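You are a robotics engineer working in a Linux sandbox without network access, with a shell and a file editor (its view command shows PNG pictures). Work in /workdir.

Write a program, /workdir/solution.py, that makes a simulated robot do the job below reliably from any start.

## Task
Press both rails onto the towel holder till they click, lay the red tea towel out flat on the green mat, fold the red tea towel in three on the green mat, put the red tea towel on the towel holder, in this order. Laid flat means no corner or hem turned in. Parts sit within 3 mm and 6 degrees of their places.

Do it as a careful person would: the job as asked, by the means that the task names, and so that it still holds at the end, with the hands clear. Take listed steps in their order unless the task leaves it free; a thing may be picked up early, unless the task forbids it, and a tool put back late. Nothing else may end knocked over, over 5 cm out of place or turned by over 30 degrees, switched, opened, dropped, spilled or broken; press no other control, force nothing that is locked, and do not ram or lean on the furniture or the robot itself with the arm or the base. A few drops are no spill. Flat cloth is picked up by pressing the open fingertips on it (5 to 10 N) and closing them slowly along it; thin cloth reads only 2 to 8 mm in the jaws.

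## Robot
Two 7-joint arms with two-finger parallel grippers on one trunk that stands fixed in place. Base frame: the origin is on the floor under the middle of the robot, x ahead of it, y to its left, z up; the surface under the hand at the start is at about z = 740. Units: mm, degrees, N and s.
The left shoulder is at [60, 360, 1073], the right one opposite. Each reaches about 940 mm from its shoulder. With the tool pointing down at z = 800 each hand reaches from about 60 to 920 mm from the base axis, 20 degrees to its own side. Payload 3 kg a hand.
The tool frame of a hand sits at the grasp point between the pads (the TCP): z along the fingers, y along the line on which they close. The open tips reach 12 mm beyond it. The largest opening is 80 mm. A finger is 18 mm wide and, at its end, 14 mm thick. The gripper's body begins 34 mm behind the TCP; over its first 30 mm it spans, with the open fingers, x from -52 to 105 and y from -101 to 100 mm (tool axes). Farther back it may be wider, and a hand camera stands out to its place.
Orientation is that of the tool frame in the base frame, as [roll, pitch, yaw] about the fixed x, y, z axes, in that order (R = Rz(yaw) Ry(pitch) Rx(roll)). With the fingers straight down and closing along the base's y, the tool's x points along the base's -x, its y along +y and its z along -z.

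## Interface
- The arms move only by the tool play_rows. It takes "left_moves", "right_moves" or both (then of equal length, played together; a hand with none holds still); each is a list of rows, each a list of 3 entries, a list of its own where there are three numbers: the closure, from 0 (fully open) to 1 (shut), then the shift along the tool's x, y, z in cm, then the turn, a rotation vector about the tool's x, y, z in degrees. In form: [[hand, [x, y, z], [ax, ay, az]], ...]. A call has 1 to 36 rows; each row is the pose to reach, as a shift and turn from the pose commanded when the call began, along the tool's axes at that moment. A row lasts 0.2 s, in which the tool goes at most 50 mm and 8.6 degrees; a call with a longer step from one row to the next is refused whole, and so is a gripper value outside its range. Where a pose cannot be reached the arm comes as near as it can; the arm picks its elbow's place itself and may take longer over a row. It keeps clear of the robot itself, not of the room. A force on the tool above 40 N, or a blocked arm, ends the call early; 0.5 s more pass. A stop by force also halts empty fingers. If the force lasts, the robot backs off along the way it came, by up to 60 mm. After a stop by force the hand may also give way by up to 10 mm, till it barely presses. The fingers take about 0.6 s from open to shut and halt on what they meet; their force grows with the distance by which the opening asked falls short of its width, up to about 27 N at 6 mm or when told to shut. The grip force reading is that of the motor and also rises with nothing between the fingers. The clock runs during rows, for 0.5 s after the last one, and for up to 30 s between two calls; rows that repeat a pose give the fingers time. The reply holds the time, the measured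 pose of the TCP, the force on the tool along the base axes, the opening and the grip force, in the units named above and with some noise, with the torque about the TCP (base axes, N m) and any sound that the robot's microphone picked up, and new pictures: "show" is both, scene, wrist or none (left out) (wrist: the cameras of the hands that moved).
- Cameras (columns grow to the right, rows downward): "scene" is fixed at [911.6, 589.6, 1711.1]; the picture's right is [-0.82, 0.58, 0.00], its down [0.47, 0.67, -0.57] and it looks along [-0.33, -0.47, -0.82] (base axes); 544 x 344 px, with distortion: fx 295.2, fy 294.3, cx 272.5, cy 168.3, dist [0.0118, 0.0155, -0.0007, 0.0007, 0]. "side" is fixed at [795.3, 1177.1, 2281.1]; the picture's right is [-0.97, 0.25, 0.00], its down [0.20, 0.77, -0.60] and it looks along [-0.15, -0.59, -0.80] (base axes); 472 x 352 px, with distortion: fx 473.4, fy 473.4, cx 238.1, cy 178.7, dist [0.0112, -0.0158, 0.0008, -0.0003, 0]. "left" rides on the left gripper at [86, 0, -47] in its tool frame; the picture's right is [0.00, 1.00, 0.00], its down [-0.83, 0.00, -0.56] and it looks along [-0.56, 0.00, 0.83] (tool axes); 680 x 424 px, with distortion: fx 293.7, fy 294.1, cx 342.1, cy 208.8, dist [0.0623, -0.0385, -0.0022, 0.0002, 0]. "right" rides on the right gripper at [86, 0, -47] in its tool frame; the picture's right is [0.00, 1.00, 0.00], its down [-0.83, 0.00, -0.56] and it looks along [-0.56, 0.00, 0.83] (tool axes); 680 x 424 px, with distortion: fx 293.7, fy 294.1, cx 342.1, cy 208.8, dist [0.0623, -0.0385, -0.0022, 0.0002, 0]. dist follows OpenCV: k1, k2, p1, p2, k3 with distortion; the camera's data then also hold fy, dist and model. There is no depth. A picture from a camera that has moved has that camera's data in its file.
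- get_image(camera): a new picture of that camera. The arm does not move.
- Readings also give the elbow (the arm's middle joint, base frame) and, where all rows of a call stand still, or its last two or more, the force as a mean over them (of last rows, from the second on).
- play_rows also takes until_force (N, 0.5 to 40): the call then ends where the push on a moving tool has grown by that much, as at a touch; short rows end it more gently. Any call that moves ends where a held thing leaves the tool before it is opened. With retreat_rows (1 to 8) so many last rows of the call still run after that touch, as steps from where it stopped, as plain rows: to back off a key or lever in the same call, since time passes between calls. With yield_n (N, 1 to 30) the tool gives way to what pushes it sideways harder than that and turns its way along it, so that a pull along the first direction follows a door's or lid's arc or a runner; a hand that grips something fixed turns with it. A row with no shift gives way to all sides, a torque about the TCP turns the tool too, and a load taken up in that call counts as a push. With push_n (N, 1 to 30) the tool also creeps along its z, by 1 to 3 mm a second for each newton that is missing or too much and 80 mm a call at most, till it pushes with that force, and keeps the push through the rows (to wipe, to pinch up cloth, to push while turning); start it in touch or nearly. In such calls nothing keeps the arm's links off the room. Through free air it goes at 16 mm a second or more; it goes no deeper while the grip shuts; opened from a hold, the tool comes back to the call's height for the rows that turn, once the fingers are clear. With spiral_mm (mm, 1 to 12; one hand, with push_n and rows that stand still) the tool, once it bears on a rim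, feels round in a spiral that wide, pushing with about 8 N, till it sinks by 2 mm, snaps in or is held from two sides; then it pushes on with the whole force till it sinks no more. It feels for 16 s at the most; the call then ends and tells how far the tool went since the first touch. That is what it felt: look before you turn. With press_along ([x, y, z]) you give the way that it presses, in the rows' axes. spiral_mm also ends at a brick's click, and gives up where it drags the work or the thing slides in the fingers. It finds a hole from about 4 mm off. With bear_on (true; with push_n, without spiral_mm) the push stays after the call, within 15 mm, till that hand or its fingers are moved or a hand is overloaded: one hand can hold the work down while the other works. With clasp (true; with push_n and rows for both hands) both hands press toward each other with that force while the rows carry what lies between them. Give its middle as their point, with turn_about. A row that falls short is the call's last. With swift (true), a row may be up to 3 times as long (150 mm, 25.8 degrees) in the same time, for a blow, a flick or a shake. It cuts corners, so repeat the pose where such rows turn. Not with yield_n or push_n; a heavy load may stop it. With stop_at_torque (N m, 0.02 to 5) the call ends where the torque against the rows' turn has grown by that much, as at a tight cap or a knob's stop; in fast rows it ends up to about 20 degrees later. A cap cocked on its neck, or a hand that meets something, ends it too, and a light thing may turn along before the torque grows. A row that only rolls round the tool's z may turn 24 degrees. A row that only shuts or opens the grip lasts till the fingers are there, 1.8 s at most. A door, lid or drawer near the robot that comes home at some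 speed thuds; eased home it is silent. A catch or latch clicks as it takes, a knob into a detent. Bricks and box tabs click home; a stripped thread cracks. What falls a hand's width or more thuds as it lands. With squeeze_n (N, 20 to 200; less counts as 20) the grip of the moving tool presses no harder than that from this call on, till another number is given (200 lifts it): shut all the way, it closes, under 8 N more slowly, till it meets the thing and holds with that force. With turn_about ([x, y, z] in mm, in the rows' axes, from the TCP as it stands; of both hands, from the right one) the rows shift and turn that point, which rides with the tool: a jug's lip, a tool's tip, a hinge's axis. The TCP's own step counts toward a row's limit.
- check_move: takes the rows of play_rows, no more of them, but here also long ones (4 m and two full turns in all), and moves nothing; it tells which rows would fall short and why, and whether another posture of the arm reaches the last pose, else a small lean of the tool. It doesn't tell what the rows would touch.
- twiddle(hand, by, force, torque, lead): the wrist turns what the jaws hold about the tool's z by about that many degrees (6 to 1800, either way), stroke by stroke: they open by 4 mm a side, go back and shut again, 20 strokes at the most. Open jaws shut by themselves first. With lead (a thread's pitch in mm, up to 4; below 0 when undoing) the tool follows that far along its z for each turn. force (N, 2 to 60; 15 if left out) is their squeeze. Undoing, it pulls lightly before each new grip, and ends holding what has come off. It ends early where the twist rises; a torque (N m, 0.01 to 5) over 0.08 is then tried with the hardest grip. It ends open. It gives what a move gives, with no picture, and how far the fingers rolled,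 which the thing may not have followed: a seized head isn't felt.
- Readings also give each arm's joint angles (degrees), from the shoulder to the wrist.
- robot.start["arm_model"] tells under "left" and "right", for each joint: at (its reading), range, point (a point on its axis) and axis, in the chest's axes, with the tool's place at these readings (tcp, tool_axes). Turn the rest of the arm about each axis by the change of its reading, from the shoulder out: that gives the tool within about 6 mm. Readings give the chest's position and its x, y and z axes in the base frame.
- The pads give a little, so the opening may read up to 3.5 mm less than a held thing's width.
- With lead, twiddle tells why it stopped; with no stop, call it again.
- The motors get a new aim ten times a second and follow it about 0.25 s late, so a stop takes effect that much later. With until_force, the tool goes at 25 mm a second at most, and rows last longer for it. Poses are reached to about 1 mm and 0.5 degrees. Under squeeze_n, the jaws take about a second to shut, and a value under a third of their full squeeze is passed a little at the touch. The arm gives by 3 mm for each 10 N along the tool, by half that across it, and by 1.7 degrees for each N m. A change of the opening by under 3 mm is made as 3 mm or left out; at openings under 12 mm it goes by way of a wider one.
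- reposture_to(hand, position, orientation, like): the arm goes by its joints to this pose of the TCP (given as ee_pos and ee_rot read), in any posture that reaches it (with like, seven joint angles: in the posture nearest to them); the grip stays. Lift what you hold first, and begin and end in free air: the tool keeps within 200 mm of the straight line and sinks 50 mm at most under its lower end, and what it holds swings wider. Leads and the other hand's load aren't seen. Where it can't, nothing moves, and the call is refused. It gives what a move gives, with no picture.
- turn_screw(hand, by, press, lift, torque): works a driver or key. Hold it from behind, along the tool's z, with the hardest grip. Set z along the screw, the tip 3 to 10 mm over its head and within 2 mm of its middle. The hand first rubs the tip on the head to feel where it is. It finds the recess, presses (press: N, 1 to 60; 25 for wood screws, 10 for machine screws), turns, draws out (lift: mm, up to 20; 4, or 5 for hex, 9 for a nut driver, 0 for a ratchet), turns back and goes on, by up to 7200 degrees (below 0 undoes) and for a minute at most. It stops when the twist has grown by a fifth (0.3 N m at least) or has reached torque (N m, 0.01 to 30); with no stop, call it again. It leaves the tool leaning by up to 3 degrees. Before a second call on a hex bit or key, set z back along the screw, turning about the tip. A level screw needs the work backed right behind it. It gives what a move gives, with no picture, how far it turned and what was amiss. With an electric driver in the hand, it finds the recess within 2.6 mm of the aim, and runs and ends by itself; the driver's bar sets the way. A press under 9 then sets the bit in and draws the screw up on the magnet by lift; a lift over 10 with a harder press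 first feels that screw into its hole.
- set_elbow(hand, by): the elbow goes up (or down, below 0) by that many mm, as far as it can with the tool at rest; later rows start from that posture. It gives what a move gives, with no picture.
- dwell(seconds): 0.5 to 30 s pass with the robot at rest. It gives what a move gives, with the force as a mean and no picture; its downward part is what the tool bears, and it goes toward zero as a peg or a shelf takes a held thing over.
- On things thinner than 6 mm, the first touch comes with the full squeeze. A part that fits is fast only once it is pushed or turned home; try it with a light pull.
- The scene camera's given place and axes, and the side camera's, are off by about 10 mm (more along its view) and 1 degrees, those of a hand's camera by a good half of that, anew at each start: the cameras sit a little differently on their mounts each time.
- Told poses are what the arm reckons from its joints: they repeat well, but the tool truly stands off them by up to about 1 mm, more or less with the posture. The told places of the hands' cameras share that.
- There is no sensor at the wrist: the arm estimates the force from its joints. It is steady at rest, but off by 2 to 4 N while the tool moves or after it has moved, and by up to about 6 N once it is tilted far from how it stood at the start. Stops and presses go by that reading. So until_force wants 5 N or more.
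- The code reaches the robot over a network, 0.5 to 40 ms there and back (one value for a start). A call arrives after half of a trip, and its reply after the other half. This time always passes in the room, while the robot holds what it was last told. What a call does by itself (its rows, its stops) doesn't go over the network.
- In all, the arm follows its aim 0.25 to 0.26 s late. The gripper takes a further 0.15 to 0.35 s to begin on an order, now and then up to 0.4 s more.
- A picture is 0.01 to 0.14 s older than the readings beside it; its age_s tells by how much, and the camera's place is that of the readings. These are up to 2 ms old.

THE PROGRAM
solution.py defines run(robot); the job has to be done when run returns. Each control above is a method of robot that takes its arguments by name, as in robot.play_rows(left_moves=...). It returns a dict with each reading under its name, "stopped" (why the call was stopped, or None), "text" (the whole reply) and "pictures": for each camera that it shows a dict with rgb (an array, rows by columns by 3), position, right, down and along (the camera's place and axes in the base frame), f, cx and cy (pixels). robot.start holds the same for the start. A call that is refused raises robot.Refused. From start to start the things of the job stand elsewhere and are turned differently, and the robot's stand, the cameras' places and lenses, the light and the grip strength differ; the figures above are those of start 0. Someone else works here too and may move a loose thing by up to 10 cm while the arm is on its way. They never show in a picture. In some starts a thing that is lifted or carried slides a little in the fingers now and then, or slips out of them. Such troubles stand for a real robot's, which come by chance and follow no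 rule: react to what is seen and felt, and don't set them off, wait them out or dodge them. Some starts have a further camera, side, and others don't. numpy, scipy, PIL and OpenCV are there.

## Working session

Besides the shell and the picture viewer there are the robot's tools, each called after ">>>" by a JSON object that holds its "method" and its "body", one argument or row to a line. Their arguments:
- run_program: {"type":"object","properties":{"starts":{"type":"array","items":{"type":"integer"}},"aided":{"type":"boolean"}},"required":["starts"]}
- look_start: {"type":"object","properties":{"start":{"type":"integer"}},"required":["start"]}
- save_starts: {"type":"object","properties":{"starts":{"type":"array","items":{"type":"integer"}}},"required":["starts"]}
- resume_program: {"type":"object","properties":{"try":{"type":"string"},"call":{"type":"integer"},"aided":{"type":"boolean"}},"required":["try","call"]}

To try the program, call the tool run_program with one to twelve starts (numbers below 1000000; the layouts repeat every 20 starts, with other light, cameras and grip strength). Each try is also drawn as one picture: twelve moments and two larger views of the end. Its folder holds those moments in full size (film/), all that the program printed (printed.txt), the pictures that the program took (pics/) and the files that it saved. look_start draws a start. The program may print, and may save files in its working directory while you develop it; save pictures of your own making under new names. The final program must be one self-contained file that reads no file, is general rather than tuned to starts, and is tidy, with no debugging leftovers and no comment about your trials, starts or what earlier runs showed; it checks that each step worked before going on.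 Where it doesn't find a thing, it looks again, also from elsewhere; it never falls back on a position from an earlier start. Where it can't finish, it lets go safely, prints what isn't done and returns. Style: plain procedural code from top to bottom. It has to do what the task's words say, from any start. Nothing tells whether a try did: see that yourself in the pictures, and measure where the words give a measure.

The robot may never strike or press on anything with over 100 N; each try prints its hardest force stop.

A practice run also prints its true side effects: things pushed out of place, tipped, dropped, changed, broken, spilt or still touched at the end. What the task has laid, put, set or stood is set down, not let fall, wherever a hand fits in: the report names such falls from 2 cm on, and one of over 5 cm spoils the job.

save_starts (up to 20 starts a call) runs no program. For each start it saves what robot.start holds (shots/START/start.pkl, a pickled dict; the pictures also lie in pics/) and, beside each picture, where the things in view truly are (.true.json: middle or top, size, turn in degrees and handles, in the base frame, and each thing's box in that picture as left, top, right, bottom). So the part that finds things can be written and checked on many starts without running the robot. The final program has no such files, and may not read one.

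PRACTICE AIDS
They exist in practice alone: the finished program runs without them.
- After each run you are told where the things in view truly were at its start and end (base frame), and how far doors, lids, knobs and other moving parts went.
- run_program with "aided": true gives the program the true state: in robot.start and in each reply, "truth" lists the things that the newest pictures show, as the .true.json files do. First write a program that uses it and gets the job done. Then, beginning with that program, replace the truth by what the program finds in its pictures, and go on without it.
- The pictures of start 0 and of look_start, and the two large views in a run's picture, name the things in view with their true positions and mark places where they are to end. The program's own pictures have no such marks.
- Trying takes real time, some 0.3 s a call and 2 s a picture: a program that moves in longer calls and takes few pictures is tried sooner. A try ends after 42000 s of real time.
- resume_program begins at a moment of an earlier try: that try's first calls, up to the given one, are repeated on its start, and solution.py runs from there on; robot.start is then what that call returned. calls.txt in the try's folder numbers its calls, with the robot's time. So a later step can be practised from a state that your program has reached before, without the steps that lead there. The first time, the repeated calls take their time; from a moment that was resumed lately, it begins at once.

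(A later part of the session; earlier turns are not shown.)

View /tmp/a.png

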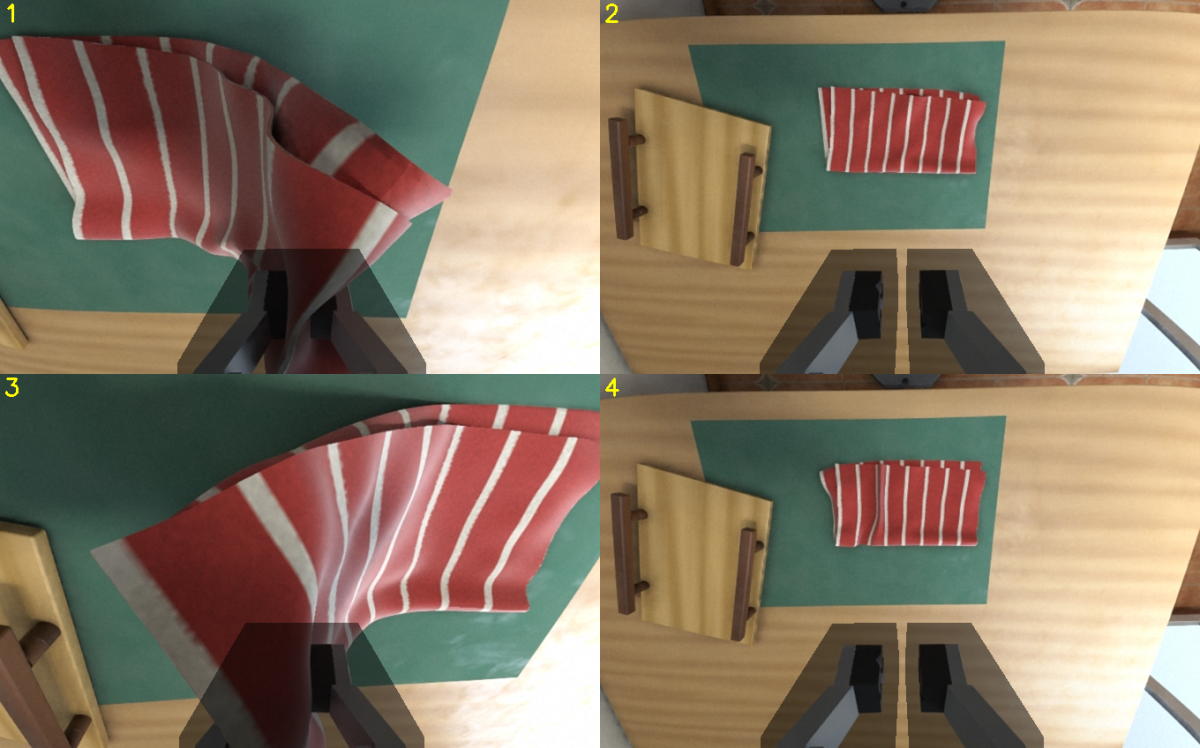

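```bash
cd /workdir; ls; ls dev; wc -l src/*; cat build.sh; cat src/10_head.py src/20_motion.py
```

```text
__pycache__
build.sh
dev
pics
runs
shots
solution.py
src
start0
after.py
allv.py
base.py
body_carry_across.py
body_carry_along.py
body_catch.py
cam.py
carry_view.py
choose.py
fake.py
hooks.py
mk.py
mont.py
mont2.py
off.py
peeks.py
short.sh
src_013
src_020
towels.py
   64 src/10_head.py
  256 src/20_motion.py
  240 src/30_vision.py
  266 src/40_rails.py
  220 src/50_cloth_vision.py
  274 src/60_cloth.py
   59 src/90_run.py
 1379 total
#!/bin/bash
# build.sh [dev [run-file]]
cd /workdir
if [ "$1" = dev ]; then
  { cat src/[1-8]*.py; cat ${2:-src/90_run.py}; echo "TRACE = 'survey look_at_holder take_bar mount_rail stand_up draw_from_wall slide_holder look_at_towel choose_hem pinch grip_tip grip_corner take_other_end hang_and_trail hang hang_and_lay open_out lay_flat fold_towel lies_flat lies_folded carry_stack stow_towel on_holder do_job'.split()"; cat dev/hooks.py; } > solution.py
else cat src/[1-9]*.py > solution.py; fi
python3 -m py_compile solution.py && wc -l solution.py
"""Mounts the rails on the towel holder, spreads and folds the tea towel, and lays it on the holder.

Lengths are in mm and angles in degrees, in the robot's base frame.
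"""
import itertools

import cv2
import numpy as np
from scipy.optimize import least_squares
from scipy.spatial.transform import Rotation

TABLE = 740.0
MAT = (340.0, 510.0, 0.0)           # sizes: along a thing's own axis, across it, height
BOARD = (310.0, 220.0, 14.0)
BAR = (220.0, 18.0, 18.0)
BOARD_TOP = TABLE + BOARD[2]
FOOT = 30.0                         # a rail's bar stands on two feet of this height
BAR_HEIGHT = BOARD_TOP + FOOT + BAR[2] / 2
SEAT = 100.0                        # from the holder's axis to a row of pegs
FEELING = [(0, 0, 0), (0, 1.7, 0), (0, -1.7, 0), (1.7, 0, 0), (-1.7, 0, 0), (0, 0, 1), (0, 0, -1), (1.7, 1.7, 0),
           (-1.7, -1.7, 0), (1.7, -1.7, 0), (-1.7, 1.7, 0), (0, 3.4, 0), (0, -3.4, 0), (3.4, 0, 0), (-3.4, 0, 0)]
WALL = 640.0                        # how far the table reaches to the right of the mat's middle
FRONT = 215.0                       # and how far toward the robot
FROM_INSIDE = 80.0                  # yaws round this one keep the right wrist away from the wall
LONG, SHORT = 450.0, 280.0          # the towel's hems
FOLDING = [(-10, 298), (160, 140), (112, 127), (68, 92), (42, 50), (33, 23)]      # from the lowest hem: onward, up
ONE_LAYER = 3.9                     # the most that the jaws read on a single layer of cloth
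RED = -1.15                         # tint level below which the towel begins
HANDS = ('left', 'right')
CAMERAS_OUT = {'left': -90, 'right': 90}      # yaws of two hands that hold cloth side by side
SHOULDER = {'left': np.array([60.0, 360.0, 1073.0]), 'right': np.array([60.0, -360.0, 1073.0])}
USUAL_POSTURE = {'left': [-20, -25, 0, 140, 0, 65, -20], 'right': [0, -25, 0, 140, 0, 65, 0]}

state = {}                          # latest readings, grip orders and camera corrections


# ---------------------------------------------------------------- geometry

def unit(v):
    v = np.asarray(v, float)
    return v / max(np.linalg.norm(v), 1e-9)


def heading(v):
    return float(np.degrees(np.arctan2(v[1], v[0])))


def way(angle):
    return np.array([np.cos(np.radians(angle)), np.sin(np.radians(angle))])


def nearest_turn(angle, wanted, period=180):
    return (angle - wanted + period / 2) % period - period / 2 + wanted


def at(xy, z):
    return np.array([xy[0], xy[1], z], float)


def down(yaw=0.0, pitch=0.0, roll=0.0):
    """Fingers down, the camera's side away from `yaw`; pitch tips the fingers back under the camera."""
    return Rotation.from_euler('ZYX', [yaw, pitch, roll], degrees=True).as_matrix() @ np.diag([-1.0, 1.0, -1.0])


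# ---------------------------------------------------------------- moving

def pose(hand):
    readings = state['readings']
    return (np.array(readings[hand + '_ee_pos'], float),
            Rotation.from_euler('xyz', readings[hand + '_ee_rot'], degrees=True).as_matrix())


def gap(hand):
    return state['readings'][hand + '_width']


def holds(*hands):
    return all(gap(hand) > 1.0 and state['opening'][hand] == 0 for hand in hands)


def spare_reach(hand, position, axes):
    """How much farther the arm could stretch or fold at this pose of the tool."""
    arm = position - 207 * axes[:, 2] - SHOULDER[hand]
    along = arm @ axes[:, 2]
    wrist = np.hypot(np.linalg.norm(arm - along * axes[:, 2]) - 88, along)
    return min(705 - wrist, wrist - 255)


def easy_yaw(hand, xy):
    """The yaw at which the wrist is near the middle of its range."""
    return heading(xy[:2] - SHOULDER[hand][:2]) + (-30 if hand == 'left' else 30)


def within_turn(hand, xy, yaw):
    return abs(nearest_turn(yaw - easy_yaw(hand, xy), 0, 360)) < 148


def yaw_of(axes):
    return heading(axes[:2, 1]) - 90


def spun(axes, angle):
    return Rotation.from_euler('z', angle, degrees=True).as_matrix() @ axes


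def leanings(hand, position, yaw):
    """Poses with the fingers down but pointing more and more outward or inward."""
    outward = unit(position[:2] - SHOULDER[hand][:2])
    return [(position, Rotation.from_rotvec([lean * outward[1], -lean * outward[0], 0], degrees=True).as_matrix() @ down(yaw))
            for lean in sorted(range(-30, 46, 5), key=abs)]


def pitchings(hand, position, yaw):
    """Poses with the fingertips level and the hand pitched more and more, as far as the table allows."""
    return [(position, down(yaw, pitch)) for pitch in (0, -5, 5, -10, 10, -15, 15, -19, 20, 25, 30)]


def arm_shape(hand, position, axes):
    """The wrist's bend at this pose with the elbow up, and rows of middle and radius that stand for arm and gripper."""
    flange = position - 207 * axes[:, 2]
    arm = flange - SHOULDER[hand]
    outward = unit(arm - (arm @ axes[:, 2]) * axes[:, 2])
    wrist = flange - 88 * outward
    line, length = unit(wrist - SHOULDER[hand]), np.clip(np.linalg.norm(wrist - SHOULDER[hand]), 150, 715)
    along = (327 ** 2 - 393 ** 2 + length ** 2) / (2 * length)
    elbow = SHOULDER[hand] + along * line + np.sqrt(327 ** 2 - along ** 2) * unit([0, 0, 1] - line[2] * line)
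    inner = np.cross(axes[:, 2], outward) * (1 if hand == 'left' else -1)
    balls = [(elbow + s * (wrist - elbow) + aside * inner, radius) for s, aside, radius in
             ((0, 0, 70), (0.2, 0, 62), (0.4, 15, 62), (0.55, 65, 42), (0.7, 80, 38), (0.85, 80, 42), (1, 80, 52), (1, 0, 52))]
    balls += [(position - back * axes[:, 2], 46) for back in (115, 160, 205, 250)]
    balls += [(position + axes @ [x, y, -62], 35) for x, y in ((0, -70), (0, -25), (0, 25), (0, 70), (72, 0), (-22, 0))]
    return (heading([(wrist - elbow) @ axes[:, 2], (wrist - elbow) @ outward]) - 12,
            np.array([np.r_[middle, radius] for middle, radius in balls]))


def arm_gap(one, other):
    return (np.linalg.norm(one[:, None, :3] - other[:, :3], axis=2) - one[:, None, 3] - other[:, 3]).min()


def easiest(options):
    """Of each hand's poses the first that lie within reach and keep the arms apart, and by how much they miss that.

    A nearly straight wrist is avoided too, since the forearm may roll over there.
    """
    rated = [[(min(spare_reach(hand, *option) - 8, 0), rank, *arm_shape(hand, *option), option)
              for rank, option in enumerate(poses)] for hand, poses in options.items()]
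    best = None
    for choice in itertools.product(*rated):
        misses, ranks, bends, balls, poses = zip(*choice)
        miss = sum(misses) + (min(arm_gap(*balls) - 35, 0) if len(balls) == 2 else 0)
        merit = miss - 0.1 * sum(ranks) + 0.1 * sum(min(bend - 14, 0) for bend in bends)
        if best is None or merit > best[0]:
            best = merit, dict(zip(options, poses)), -miss
    return best[1:]


def leaning(hand, position, yaw):
    return easiest({hand: leanings(hand, position, yaw)})[0][hand]


def pitched(hand, position, yaw):
    return easiest({hand: pitchings(hand, position, yaw)})[0][hand]


def play(robot, rows, **options):
    """Plays rows of (position, axes, opening) in the base frame, one list for each hand that moves."""
    moves = {}
    for hand, poses in rows.items():
        start, axes = pose(hand)
        moves[hand + '_moves'] = [[float(1 - opening / 80), ((position - start) @ axes / 10).tolist(),
                                   Rotation.from_matrix(axes.T @ turned).as_rotvec(degrees=True).tolist()]
                                  for position, turned, opening in poses]
    reply = state['readings'] = robot.play_rows(**moves, **options)
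    for hand, poses in rows.items():
        state['opening'][hand] = poses[-1][2]
    heard = [line for line in reply['text'].splitlines() if line.startswith('heard')]
    state['clicks'] += any('snap' in line or 'click' in line for line in heard)
    return not reply['stopped']


def travel(robot, step=45, rest=0, **named):
    """Takes hands through equally many waypoints (position, axes[, opening]); False if it was stopped."""
    routes = {hand: named.pop(hand) for hand in HANDS if hand in named}
    last = {hand: pose(hand) + (state['opening'][hand],) for hand in routes}
    rows = {hand: [] for hand in routes}
    for goals in zip(*routes.values()):
        goals = {hand: (tuple(goal) + last[hand][2:])[:3] for hand, goal in zip(routes, goals)}
        shifts = {hand: goal[0] - last[hand][0] for hand, goal in goals.items()}
        turns = {hand: Rotation.from_matrix(last[hand][1].T @ goal[1]).as_rotvec() for hand, goal in goals.items()}
        count = int(0.99 + max(max(np.linalg.norm(shifts[hand]) / step, np.degrees(np.linalg.norm(turns[hand])) / 8)
                               for hand in routes))
        for hand, goal in goals.items():
            rows[hand] += [(last[hand][0] + s * shifts[hand],
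                            last[hand][1] @ Rotation.from_rotvec(s * turns[hand]).as_matrix(), goal[2])
                           for s in np.arange(1, count + 1) / count]
        last = goals
    rows = {hand: poses + [last[hand]] * max(rest, not poses) for hand, poses in rows.items()}
    if not play(robot, {hand: poses[:36] for hand, poses in rows.items()}, **named):
        return False
    remaining = {hand: poses[36:] for hand, poses in rows.items() if len(poses) > 36}
    return not remaining or travel(robot, 49, **remaining, **named)


def lift_off(robot, hands):
    """Takes the fingertips off what they press on, slowly at first so that it doesn't spring."""
    here = {hand: pose(hand) + (state['opening'][hand],) for hand in hands}
    play(robot, {hand: [(position + [0, 0, rise], axes, opening) for rise in (1.5, 3, 5, 12, 40, 80)]
                 for hand, (position, axes, opening) in here.items()})


def let_go(robot, hands, opening=50, rise=70):
    here = {hand: pose(hand) for hand in hands}
    play(robot, {hand: [(position, axes, opening)] for hand, (position, axes) in here.items()})
    travel(robot, **{hand: [(position + [0, 0, 15], axes), (position + [0, 0, rise], axes)]
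                     for hand, (position, axes) in here.items()})


def press_and_slide(robot, touch, axes, shift, opening, force):
    """Presses the right fingertips on a thing and slides it over the table."""
    if not go_alone(robot, 'right', (touch + [0, 0, 90], axes, opening)):
        return
    travel(robot, right=[(touch + [0, 0, 12], axes)])
    travel(robot, step=4, until_force=6, right=[(touch - [0, 0, 8], axes)])
    position = pose('right')[0]
    steps = np.r_[0, 0, 0, np.linspace(0, 1, 2 + min(int(np.linalg.norm(shift) / 10), 28)), 1, 1]
    play(robot, {'right': [(position + s * at(shift, 0), axes, opening) for s in steps]}, push_n=force)
    lift_off(robot, ['right'])


def parked(hand):
    return at((400, 480 if hand == 'left' else -370), 1060), down(0, 10), 14


def viewpoint(hand, xy, yaw, height):
    """The pose from which the hand's camera sees a place on the table past the nearly shut fingers."""
    for pitch in range(23, -26, -4):
        axes = down(yaw, pitch)
        sight = axes @ [-0.39, 0, 0.92]
        position = at(xy, TABLE) + sight * height / sight[2] - axes @ [86, 0, -47]
        if spare_reach(hand, position, axes) > 10:
            break
    return position, axes, 14


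def raise_elbow(robot, hand):
    """Brings an elbow that has swung out sideways back over the arm."""
    outward = unit(pose(hand)[0][:2] - SHOULDER[hand][:2])
    elbow = np.array(state['readings'][hand + '_elbow'])[:2] - SHOULDER[hand][:2]
    if abs(elbow @ [-outward[1], outward[0]]) > 140:
        state['readings'] = robot.set_elbow(hand=hand, by=250)


def unroll(robot, hand):
    """Parks an empty hand by way of its joints if its forearm has rolled over; True if it did."""
    if abs(state['readings'][hand + '_joint angles'][4]) < 115 or holds(hand):
        return False
    position, axes = pose(hand)
    travel(robot, **{hand: [(at(position, max(position[2], 900)), axes, 14)]})
    position, axes, _ = parked(hand)
    try:
        state['readings'] = robot.reposture_to(hand=hand, position=position.tolist(), like=USUAL_POSTURE[hand],
                                               orientation=Rotation.from_matrix(axes).as_euler('xyz', degrees=True).tolist())
    except robot.Refused:
        return False
    return True


def drawn_apart(places):
    """The two hands' places, moved out to their own sides till one arm can pass the other."""
    left, right = places['left'], places['right']
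    low = min(right[1], max((left[1] + right[1]) / 2 - 170, -400))
    return {hand: np.array([max(places[hand][0], 370), y, places[hand][2]])
            for hand, y in zip(HANDS, (max(left[1], low + 340), low))}


def route_between(goals):
    """Waypoints to one pose for each hand: above the rails, clear of each other and with the wrists within their range."""
    starts = {hand: at(pose(hand)[0], max(pose(hand)[0][2], 850)) for hand in goals}
    leaving, nearing = starts, {hand: at(goal[0], max(goal[0][2], 850)) for hand, goal in goals.items()}
    if len(goals) == 2:
        leaving, nearing = drawn_apart(leaving), drawn_apart(nearing)
    routes = {}
    for hand, goal in goals.items():
        position, axes = pose(hand)
        turn = (nearest_turn(yaw_of(goal[1]), easy_yaw(hand, goal[0]), 360)
                - nearest_turn(yaw_of(axes), easy_yaw(hand, position), 360))
        halfway = Rotation.from_matrix([spun(axes, turn / 2), spun(goal[1], -turn / 2)]).mean().as_matrix()
        routes[hand] = [(starts[hand], axes), (leaving[hand], axes), ((leaving[hand] + nearing[hand]) / 2, halfway, goal[2]),
                        (nearing[hand], goal[1]), goal]
    return routes


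def go(robot, **goals):
    """Moves empty hands to one pose each; False if they didn't get there."""
    for _ in range(2):
        arrived = travel(robot, rest=1, **route_between(goals))
        for hand in goals:
            raise_elbow(robot, hand)
        if not any([unroll(robot, hand) for hand in goals]):
            break
    return arrived and all(np.linalg.norm(pose(hand)[0] - goal[0]) < 25 for hand, goal in goals.items())


def go_alone(robot, hand, goal):
    """Moves one hand to a pose while the other, unless it holds something, stands aside."""
    other = HANDS[hand == 'left']
    if holds(other) or np.linalg.norm(pose(other)[0] - parked(other)[0]) < 30:
        return go(robot, **{hand: goal})
    return go(robot, **{hand: goal, other: parked(other)})


def photo(robot, hand):
    return make_view(robot.get_image(camera=hand)['pictures'][hand], hand, *pose(hand), gap(hand))


def look(robot, hand, xy, yaw, height):
    go_alone(robot, hand, viewpoint(hand, xy, yaw, height))
    return photo(robot, hand)
```

```bash
cd /workdir; cat src/30_vision.py
```

```text
# ---------------------------------------------------------------- pictures

def camera(view, correction=None):
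    """Place and axes of a hand camera, with the error of its mount taken out."""
    error = state['mount'][view['hand']] if correction is None else correction
    axes = np.array([view['right'], view['down'], view['along']], float)
    return view['position'] + error[:3] @ axes, Rotation.from_rotvec(error[3:], degrees=True).as_matrix() @ axes


def project(view, points, correction=None):
    place, axes = camera(view, correction)
    q = (np.reshape(points, (-1, 3)) - place) @ axes.T
    depth = np.maximum(q[:, 2], 0.5 * np.hypot(q[:, 0], q[:, 1]) + 1e-6)
    x, y = q[:, 0] / depth, q[:, 1] / depth
    k1, k2, p1, p2, k3 = view['dist']
    r2 = np.minimum(x * x + y * y, 2.2)
    stretch = 1 + k1 * r2 + k2 * r2 ** 2 + k3 * r2 ** 3
    u = view['f'] * (x * stretch + 2 * p1 * x * y + p2 * (r2 + 2 * x * x)) + view['cx']
    v = view['fy'] * (y * stretch + p1 * (r2 + 2 * y * y) + 2 * p2 * x * y) + view['cy']
    return np.c_[u, v]


def sample(image, pixels):
    pixels = np.asarray(pixels, np.float32)
    return cv2.remap(image, pixels[..., 0], pixels[..., 1], cv2.INTER_LINEAR,
                     borderMode=cv2.BORDER_CONSTANT, borderValue=(np.nan,) * 3)


def make_view(picture, hand, position, axes, width):
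    """Adds `tint`, a green-against-magenta index that shade leaves alone, blank where the fingers show."""
    view = dict(picture, hand=hand)
    view.setdefault('fy', view['f'])
    view.setdefault('dist', np.zeros(5))
    logs = np.log(cv2.GaussianBlur(np.asarray(view['rgb'], np.float32), (0, 0), 0.7) + 4)
    hidden = np.zeros(logs.shape[:2], np.uint8)
    for side in (1, -1):
        finger = np.array([[x, side * (width / 2 + y), z] for x in (-10, 10) for y, z in
                           ((-1, 12), (15, 12), (-1, -36), (30, -36))])
        hull = cv2.convexHull(project(view, position + finger @ axes.T).astype(np.int32))
        cv2.fillConvexPoly(hidden, hull, 1)
    logs[cv2.dilate(hidden, np.ones((25, 25))) > 0] = np.nan
    view['logs'] = logs
    view['tint'] = 2 * logs[..., 1] - logs[..., 0] - logs[..., 2]
    return view


def plan_grid(low, high, step):
    xs, ys = np.arange(low[0], high[0], step), np.arange(low[1], high[1], step)
    return np.stack(np.meshgrid(xs, ys, indexing='ij'), -1)


def plan(view, layer, grid, z):
    """A layer of the picture as seen from straight above, true for what lies at height z."""
    points = np.concatenate([grid, np.full(grid.shape[:2] + (1,), z)], -1)
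    return sample(view[layer], project(view, points).reshape(grid.shape))


def smooth(image):
    return cv2.GaussianBlur(image, (3, 3), 0)


def disc(size):
    return cv2.getStructuringElement(cv2.MORPH_ELLIPSE, (size, size))


def blobs(mask, least):
    """Masks of the connected patches of at least that many cells, the largest first."""
    count, labels, stats, _ = cv2.connectedComponentsWithStats(mask.astype(np.uint8))
    order = sorted(range(1, count), key=lambda k: -stats[k, 4])
    return [labels == k for k in order if stats[k, 4] >= least]


def learn_tints(view):
    """Notes the tints of table and mat, which set the scale for this camera."""
    tint = plan(view, 'tint', plan_grid((330, -500), (780, 500), 5), TABLE)
    tint = tint[np.isfinite(tint)]
    green = np.median(tint[tint > np.percentile(tint, 95) - 0.15])
    wood = tint[np.abs(tint - (green - 0.37)) < 0.08]
    if len(wood) < 0.1 * len(tint):
        return False
    state['tints'][view['hand']] = np.median(wood), green
    return True


def levels(view, grid, z):
    """Tint from above on the scale of table 0 and mat 1: the board is 0.3, a rail -0.6, the towel -2."""
    wood, green = state['tints'][view['hand']]
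    return (plan(view, 'tint', grid, z) - wood) / (green - wood)


# ---------------------------------------------------------------- rigid things

def make_box(xy, z, yaw, size, edge, swell):
    """`edge` is 1 where the tint falls on leaving the thing, -1 where it rises, 0 where it may do either.

    `swell` is by how many pixels blur makes the thing look larger than it is.
    """
    return {'xy': np.array(xy, float), 'z': z, 'yaw': yaw, 'size': np.array(size), 'edge': edge, 'swell': swell}


def box_points(box, local):
    turn = np.array([way(box['yaw']), way(box['yaw'] + 90)])
    return np.c_[box['xy'] + local[:, :2] @ turn, box['z'] + local[:, 2]]


def find_edges(view, box, reach):
    """Points of the box's outline, the pixels where the picture has an edge near them, and its normals."""
    corners = np.array([[a, b, c] for a in (-.5, .5) for b in (-.5, .5) for c in (-.5, .5)]) * box['size']
    place, _ = camera(view)
    rays = box_points(box, corners) - place
    ring = corners[cv2.convexHull((1000 * rays[:, :2] / rays[:, 2:]).astype(np.float32), returnPoints=False)[:, 0]]
    local, onward = [], []
    for a, b in zip(ring, np.roll(ring, -1, 0)):
        length = np.linalg.norm(b - a)
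        if length > 10 and abs(b[2] - a[2]) < 1:
            for s in np.linspace(5, length - 5, max(int(length / 7), 5)):
                local.append(a + (b - a) * s / length)
                onward.append((b - a) / length)
    local, onward = np.array(local), np.array(onward)
    pixels = project(view, box_points(box, local))
    along = project(view, box_points(box, local + onward)) - pixels
    along /= np.maximum(np.linalg.norm(along, axis=1, keepdims=True), 1e-9)
    normals = along[:, ::-1] * [1, -1]
    inward = project(view, box_points(box, 0.98 * local)) - pixels
    normals *= -np.sign(np.sum(normals * inward, 1, keepdims=True))
    steps = np.arange(-reach - 2, reach + 2.1, 0.5)
    profile = np.mean([sample(view['tint'], (pixels + k * along)[:, None] + steps[None, :, None] * normals[:, None])
                       for k in (-2, -1, 0, 1, 2)], 0)
    fall = profile[:, :-6] - profile[:, 6:]
    fall = np.nan_to_num(fall * box['edge'] if box['edge'] else np.abs(fall))
    best = np.clip(fall.argmax(1), 1, fall.shape[1] - 2)
    rows = np.arange(len(best))
    before, peak, after = (fall[rows, best + k] for k in (-1, 0, 1))
    offset = steps[3:-3][best] + 0.25 * (before - after) / np.minimum(before - 2 * peak + after, -1e-6)
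    wood, green = state['tints'][view['hand']]
    good = np.isfinite(profile).all(1) & (peak >= np.maximum(before, after))
    good &= peak > (0.22 if box['edge'] else 0.07) * (green - wood)
    if box['edge'] >= 0:
        good &= np.nan_to_num(profile).min(1) > wood - 0.3 * (green - wood)
    return local[good], (pixels + offset[:, None] * normals)[good], normals[good]


def fit_boxes(views, boxes, reaches, calibrate=False, free_height=False):
    """Moves the boxes, and the camera's mount if asked, till their outlines meet the edges in the views."""
    hand = views[0]['hand']
    for reach in reaches:
        seen = [(view, k) + find_edges(view, box, reach) for view in views for k, box in enumerate(boxes)]
        mount = state['mount'][hand]

        def moved(x, k):
            box, change = boxes[k], x[6 + 5 * k:]
            return dict(box, xy=box['xy'] + change[:2], yaw=box['yaw'] + change[2],
                        z=box['z'] + change[3] * free_height, swell=box['swell'] + change[4] * free_height)

        def misses(x, view, k, local, pixels, normals):
            box = moved(x, k)
            shown = project(view, box_points(box, local), mount + x[:6] * calibrate)
            return np.sum((shown - pixels) * normals, 1) + box['swell']

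        def residuals(x):
            priors = [(mount + x[:6]) * calibrate / [5, 5, 5, 0.6, 0.6, 0.6], x * 0.01]
            return np.concatenate([misses(x, *s) for s in seen] + priors)

        x = least_squares(residuals, np.zeros(6 + 5 * len(boxes)), loss='cauchy', f_scale=max(reach / 6, 0.7),
                          max_nfev=25).x
        support = [sum(int(np.sum(np.abs(misses(x, *s)) < 1.5)) for s in seen if s[1] == k) for k in range(len(boxes))]
        fitted = [moved(x, k) for k in range(len(boxes))]
        for box, new, count in zip(boxes, fitted, support):
            box.update(new, support=count * 7 / (2 * len(views) * (box['size'][0] + box['size'][1])))
        state['mount'][hand] = mount + x[:6] * calibrate


def best_rectangle(image, contrast, grid, size, yaws):
    """Share of its rim that shows, place and yaw of the rectangle at whose rim the image falls off most evenly."""
    step = grid[1, 0, 0] - grid[0, 0, 0]
    slope = np.nan_to_num(2 * np.array(np.gradient(image)))
    slope = (slope / np.maximum(np.hypot(*slope), contrast)).astype(np.float32)
    half = int(np.hypot(size[0], size[1]) / 2 / step) + 2
    cells = plan_grid((-half, -half), (half + 1, half + 1), 1) * step
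    best = (-np.inf, None, None)
    for yaw in yaws:
        along, across = cells @ way(yaw), cells @ way(yaw + 90)
        past_end, past_side = np.abs(along) - size[0] / 2, np.abs(across) - size[1] / 2
        rim = np.abs(np.maximum(past_end, past_side)) < step
        outward = np.where((past_end > past_side)[..., None], np.sign(along)[..., None] * way(yaw),
                           np.sign(across)[..., None] * way(yaw + 90))
        score = -sum(cv2.filter2D(slope[k], -1, outward[..., k] * rim / rim.sum(), borderType=cv2.BORDER_CONSTANT)
                     for k in (0, 1))
        cell = np.unravel_index(score.argmax(), score.shape)
        if score[cell] > best[0]:
            best = (score[cell], grid[cell], yaw)
    return best


def spot_mat(views):
    grid = plan_grid((150, -650), (950, 650), 6)
    green = np.fmax.reduce([np.clip(levels(view, grid, TABLE), 0.45, 0.8) for view in views])
    score, xy, yaw = best_rectangle(smooth(green), 0.15, grid, MAT, np.arange(-20, 21, 2.0))
    return make_box(xy, TABLE, yaw, MAT, 1, -0.5) if score > 0.3 else None


def spot_board(view):
    grid = plan_grid((150, -900), (1000, 350), 4)
    level = levels(view, grid, BOARD_TOP)
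    rails, green = (cv2.dilate(mask.astype(np.uint8), disc(3)) > 0 for mask in (level < -0.3, level > 0.65))
    level[green], level[rails] = 0, np.nan
    score, xy, yaw = best_rectangle(np.maximum(smooth(level), 0), 0.08, grid, BOARD, np.arange(0, 180, 3.0))
    return make_box(xy, BOARD_TOP - BOARD[2] / 2, yaw, BOARD, 0, 0.6) if score > 0.33 else None


def spot_rails(view, around):
    """The rails' bars near a place; `feet` is the way to which a bar that lies on its side has its feet."""
    grid = plan_grid(around - 330, around + 330, 1.5)
    level = levels(view, grid, BAR_HEIGHT)
    cloth = cv2.dilate(cv2.morphologyEx((level < RED).astype(np.uint8), cv2.MORPH_CLOSE, disc(11)), disc(5))
    dark = cv2.morphologyEx(((level < -0.28) & (cloth == 0)).astype(np.uint8), cv2.MORPH_OPEN, disc(5))
    rails = []
    for blob in blobs(dark, 800):
        points = grid[cv2.morphologyEx(blob.astype(np.uint8), cv2.MORPH_OPEN, disc(7)) > 0]
        if not 600 < len(points) < 4200:
            continue
        axis = np.linalg.eigh(np.cov(points.T))[1][:, 1]
        side = np.array([-axis[1], axis[0]])
        along, across = points @ axis, points @ side
        xy = axis * (along.min() + along.max()) / 2 + side * np.median(across)
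        past_ends = xy + np.outer([-1, 1], axis) * (np.ptp(along) / 2 + 7)
        if not 160 < np.ptp(along) < 250 or np.ptp(across) > 70 or np.isnan(levels(view, past_ends[None], BAR_HEIGHT)).any():
            continue
        place, _ = camera(view)
        scale = (BAR[0] + 2.5) / np.ptp(along)
        rough = make_box(place[:2] + (xy - place[:2]) * scale, place[2] + (BAR_HEIGHT - place[2]) * scale,
                         heading(axis), BAR, -1, -0.7)
        rough['feet'] = side * np.sign(across.mean() - np.median(across))
        fine = dict(rough)
        fit_boxes([view], [fine], (6, 3), free_height=True)
        agreed = fine['support'] > 0.7 and np.linalg.norm(fine['xy'] - rough['xy']) < 5 and abs(fine['z'] - rough['z']) < 13
        rail = dict(fine, z=(fine['z'] + rough['z']) / 2) if agreed else rough
        if TABLE - 5 < rail['z'] < BAR_HEIGHT + 25:
            rails.append(rail)
    return rails
```

```bash
cd /workdir; cat src/40_rails.py
```

```text
# ---------------------------------------------------------------- finding the workplace

def survey(robot):
    """Finds mat and holder, and learns from their edges how each hand's camera sits."""
    for x, spread_y in ((520, 280), (430, 200), (620, 330)):
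        go(robot, left=viewpoint('left', (x, spread_y), 0, 480), right=viewpoint('right', (x, -spread_y), 0, 480))
        views = {hand: [photo(robot, hand)] for hand in HANDS}
        if all([learn_tints(views[hand][0]) for hand in HANDS]):
            mat, board = spot_mat([views[hand][0] for hand in HANDS]), spot_board(views['right'][0])
            if mat and board:
                break
    else:
        return False
    beside = mat['xy'] + [0, 190]
    for turn, height, left_yaw in ((0, 400, -85), (90, 330, 35)):
        go(robot, left=viewpoint('left', beside, left_yaw, 320),
           right=viewpoint('right', board['xy'], nearest_turn(board['yaw'] + turn, FROM_INSIDE), height))
        for hand in HANDS:
            views[hand].append(photo(robot, hand))
    latest = spot_board(views['right'][-1])
    unmoved = latest and np.linalg.norm(latest['xy'] - board['xy']) < 22
    fit_boxes(views['right'], [mat, latest] if unmoved else [mat], (16, 8, 4), calibrate=True)
    fit_boxes(views['left'], [dict(mat)], (16, 8, 4), calibrate=True)
    state['mat'], state['board'], state['rails'] = mat, latest or board, []
    return True


def board_under(rails):
    """Where the board is if both rails stand in their places on it, since they hide its sides then."""
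    if len(rails) != 2:
        return None
    yaw = (rails[0]['yaw'] + nearest_turn(rails[1]['yaw'], rails[0]['yaw'])) / 2
    apart = rails[0]['xy'] - rails[1]['xy']
    if abs(apart @ way(yaw)) > 8 or abs(np.linalg.norm(apart) - 2 * SEAT) > 9 or abs(yaw - rails[0]['yaw']) > 2:
        return None
    return dict(state['board'], xy=(rails[0]['xy'] + rails[1]['xy']) / 2, yaw=yaw)


def look_at_holder(robot):
    """Measures the board and the rails on or beside it anew; False if the board can't be seen from anywhere."""
    settled = 0
    for turn, height in ((90, 355), (90, 385), (0, 450), (90, 500), (90, 370)):
        known = state['board']
        view = look(robot, 'right', known['xy'], nearest_turn(known['yaw'] + turn, FROM_INSIDE), height)
        rails = spot_rails(view, known['xy'])
        board = board_under(rails)
        if not board:
            board = spot_board(view)
            if not board:
                continue
            fit_boxes([view], [board], (8, 4))
        board['yaw'] = nearest_turn(board['yaw'], known['yaw'])
        state['board'] = board
        if np.linalg.norm(board['xy'] - known['xy']) < 20:
            state['rails'], settled = rails, settled + 1
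            if len(rails) == 2 or settled == 3:
                break
    return settled > 0


# ---------------------------------------------------------------- the rails

def on_board(xy):
    """A place along and across the holder's axis."""
    board = state['board']
    return (xy - board['xy']) @ np.array([way(board['yaw']), way(board['yaw'] + 90)]).T


def surface(xy):
    return BOARD_TOP if np.all(np.abs(on_board(xy)) < np.array(BOARD[:2]) / 2) else TABLE


def stands(rail):
    """Whether the bar is as high as it is on its feet."""
    return rail['z'] > surface(rail['xy']) + FOOT - 1


def seat_of(rail):
    """1 or -1 for a rail that stands at one of its two places, else 0."""
    along, across = on_board(rail['xy'])
    skew = nearest_turn(rail['yaw'] - state['board']['yaw'], 0)
    there = abs(along) < 12 and abs(abs(across) - SEAT) < 10 and abs(skew) < 6 and stands(rail)
    return int(np.sign(across)) if there else 0


def room_at_wall(xy, yaw):
    """The gap between the wall and the body of a gripper that stands there."""
    body = [xy[1] - x * way(yaw)[1] + y * way(yaw + 90)[1] for x, y in ((-52, 0), (105, 0), (0, -104), (0, 104))]
    return min(body) - state['mat']['xy'][1] + WALL


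def take_bar(robot, hand, rail, offset, yaw, z):
    """Grips a rail's bar from above, `offset` from its middle toward `yaw`, unless it has been moved."""
    xy, axes = rail['xy'] + offset * way(yaw), down(yaw)
    if room_at_wall(xy, yaw) < 0 or not go(robot, **{hand: (at(xy, 885), axes, 44)}):
        return False
    again = dict(rail)
    fit_boxes([photo(robot, hand)], [again], (14, 6))
    shift = again['xy'] - rail['xy']
    if again['support'] < 0.2 or abs(shift @ way(yaw + 90)) > 6 or abs(shift @ way(yaw)) > 22:
        return False
    travel(robot, **{hand: [(at(xy, z + 28), axes)]})
    travel(robot, step=8, until_force=10, **{hand: [(at(xy, z), axes)]})
    if pose(hand)[0][2] < z + 4:
        play(robot, {hand: [(at(xy, z), axes, 0)]})
        if 14 < gap(hand) < 22:
            return True
    let_go(robot, [hand], 44)
    return False


def set_down(robot, hand, lowest):
    """Lowers what the hand holds till it bears, and tells the height reached."""
    position, axes = pose(hand)
    travel(robot, step=4, until_force=6, **{hand: [(at(position, lowest), axes)]})
    return pose(hand)[0][2]


def press_home(robot, clicks, forces):
    """Pushes the held rail straight down till there have been more than that many clicks."""
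    for force in forces:
        if state['clicks'] == clicks and gap('right') > 10:
            play(robot, {'right': [pose('right') + (0,)] * 7}, push_n=force)


def mount_rail(robot, rail, side):
    """Sets a standing rail over one row of pegs, feels for them, and presses it home; True if it clicked."""
    board = state['board']
    yaw = nearest_turn(rail['yaw'], easy_yaw('right', rail['xy']))
    seated = BAR_HEIGHT - 6
    if not take_bar(robot, 'right', rail, 0, yaw, seated - BOARD_TOP + surface(rail['xy'])):
        return False
    clicks = state['clicks']
    start, axes = pose('right')
    seat = board['xy'] + side * SEAT * way(board['yaw'] + 90)
    seat_yaw = nearest_turn(board['yaw'], yaw)
    height = seated + (36 if side * on_board(rail['xy'])[1] > 0 else 72)
    route = [(at(start, height), axes)]
    for along, across, turn in FEELING:
        xy, axes = seat + along * way(seat_yaw) + across * way(seat_yaw + 90), down(seat_yaw + turn)
        if travel(robot, step=25, rest=1, right=route + [(at(xy, height), axes)]) and gap('right') > 10:
            height = set_down(robot, 'right', seated - 18)
            sunk = height < seated + 6
            press_home(robot, clicks, (22, 30, 30) if sunk else (22,))
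            if sunk or state['clicks'] > clicks:
                break
        if gap('right') < 10:
            break
        height = pose('right')[0][2] + 9
        route = [(at(pose('right')[0], height), axes)]
    else:
        beside = seat - side * 50 * way(board['yaw'] + 90)
        travel(robot, step=20, right=[(at(seat, height + 20), axes), (at(beside, height + 20), axes)])
        set_down(robot, 'right', seated - 18)
    let_go(robot, ['right'], 44)
    return state['clicks'] > clicks


def stand_up(robot, rail):
    """Passes a rail that lies on its side to the left hand, which takes it from behind and stands it on the mat."""
    feet = heading(rail['feet'])
    yaw = nearest_turn(feet + 90, easy_yaw('right', rail['xy']))
    offset = -95 * np.sign(way(yaw) @ way(feet + 90))
    if not take_bar(robot, 'right', rail, offset, yaw, max(rail['z'], surface(rail['xy']) + 14)):
        return
    middle = np.array([min(state['mat']['xy'][0], 520) + 40, state['mat']['xy'][1] + 40, 860])
    tip = Rotation.from_euler('y', 30, degrees=True).as_matrix()
    giving = middle + [0, -95, 0], tip @ down(nearest_turn(yaw - feet, 0, 360))
    taking = Rotation.from_euler('y', -60, degrees=True).as_matrix() @ down(-90)
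    grip = middle + [0, 95, 0]
    position, axes = pose('right')
    travel(robot, step=30, right=[(at(position, 845), axes), giving])
    if gap('right') > 10:
        travel(robot, left=[(grip - 110 * taking[:, 2] + [0, 90, 30], taking, 60), (grip - 60 * taking[:, 2], taking)])
        travel(robot, step=10, until_force=10, left=[(grip + 2 * taking[:, 2], taking)])
        play(robot, {'left': [pose('left') + (0,)]})
    if gap('right') > 10 and not 14 < gap('left') < 22:
        play(robot, {'left': [pose('left') + (60,)]})
        travel(robot, left=[(grip - 80 * taking[:, 2], taking), parked('left')])
        travel(robot, step=30, right=[(at(position, 845), axes), (position + [0, 0, 10], axes)])
        set_down(robot, 'right', position[2] - 3)
        let_go(robot, ['right'], 44)
        return
    play(robot, {'right': [pose('right') + (60,)]})
    travel(robot, right=[(giving[0] - 70 * giving[1][:, 2], giving[1]), parked('right')])
    if gap('left') > 10:
        standing = TABLE + FOOT + BAR[2] / 2
        travel(robot, step=30, left=[(at(grip, 850), down(-90)), (at(grip, standing + 12), down(-90))])
        set_down(robot, 'left', standing - 10)
        let_go(robot, ['left'], 50)


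def slide_holder(robot, xy):
    """Slides the holder over the table, fingertips pressed on the middle of its board; True once it is seen there."""
    for force in (12, 16, 22, 28, 28):
        board = state['board']
        if np.linalg.norm(xy - board['xy']) < 12:
            return True
        yaw = max((nearest_turn(board['yaw'] + 90, easy_yaw('right', board['xy']) + turn) for turn in (0, -60, 60)),
                  key=lambda yaw: min(room_at_wall(xy, yaw), room_at_wall(board['xy'], yaw), 20))
        press_and_slide(robot, at(board['xy'], BOARD_TOP + 13), down(yaw, 12), xy - board['xy'], 70, force)
        board['xy'] = np.array(xy)
        if not look_at_holder(robot):
            return False
    return np.linalg.norm(xy - state['board']['xy']) < 25


def draw_from_wall(robot, rail, distance):
    """Makes room beside a rail that has fallen by the wall, and slides it out to where it can be gripped."""
    board = state['board']['xy']
    if surface(rail['xy']) == TABLE:
        slide_holder(robot, np.array([board[0], max(board[1], state['mat']['xy'][1] - WALL + 430)]))
    if room_at_wall(rail['xy'], -90) > -8:
        press_and_slide(robot, at(rail['xy'], surface(rail['xy']) + BAR[2] + 13), down(-90, -12), distance * way(90), 14, 6)


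def look_for_rails(robot):
    """Both rails, on the holder or, failing that, with one of them on the mat or by the wall."""
    if look_at_holder(robot) and len(state['rails']) == 2:
        return state['rails']
    rails = []
    board, mat = state['board']['xy'], state['mat']['xy']
    for xy, yaw, height in ((board, 0, 400), (mat, 0, 400), (np.array([board[0], mat[1] - WALL + 160]), -60, 330)):
        for rail in spot_rails(look(robot, 'right', xy, yaw, height), xy) if len(rails) < 2 else []:
            if all(np.linalg.norm(rail['xy'] - other['xy']) > 15 for other in rails):
                rails.append(rail)
    return rails


def mount_rails(robot):
    """Clicks both rails on, also if they slip or fall on the way; returns the holder's own place, or None."""
    clicked, home = set(), None
    for _ in range(14):
        rails = look_for_rails(robot)
        seats = [seat_of(rail) for rail in rails]
        if len(rails) == 2:
            clicked &= set(seats)
        if len(clicked) == 2:
            return state['board']['xy'] if home is None else home
        waiting = [(rail, seat) for rail, seat in zip(rails, seats) if seat not in clicked]
        if not waiting:
            continue
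        rail, seat = max(waiting, key=lambda item: (stands(item[0]), item[1] != 0))
        room = min(room_at_wall(rail['xy'] + along * way(rail['yaw']), nearest_turn(rail['yaw'], easy_yaw('right', rail['xy'])))
                   for along in (-95, 95))
        if not stands(rail) and room < 0:
            home = state['board']['xy'] if home is None else home
            draw_from_wall(robot, rail, 25 - room)
        elif not stands(rail):
            stand_up(robot, rail)
        else:
            others = [on_board(other['xy'])[1] for other in rails if other is not rail]
            side = seat or -sum(seats) or (1 if on_board(rail['xy'])[1] > np.mean(others or [0]) else -1)
            if mount_rail(robot, rail, side):
                clicked.add(side)
    return None


def clear_mat(robot):
    """Slides the holder away from the mat till the hands and the towel have room."""
    board, middle = state['board'], state['mat']['xy'][1]
    extent = np.abs([way(board['yaw'])[1], way(board['yaw'] + 90)[1]])
    rails, plate = extent @ [BAR[0] / 2, SEAT + BAR[1] / 2], extent @ BOARD[:2] / 2
    farthest = max(min(middle - 335 - rails, middle - 260 - plate), middle - WALL + 22 + plate)
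    return slide_holder(robot, np.array([board['xy'][0], min(board['xy'][1], farthest)]))
```

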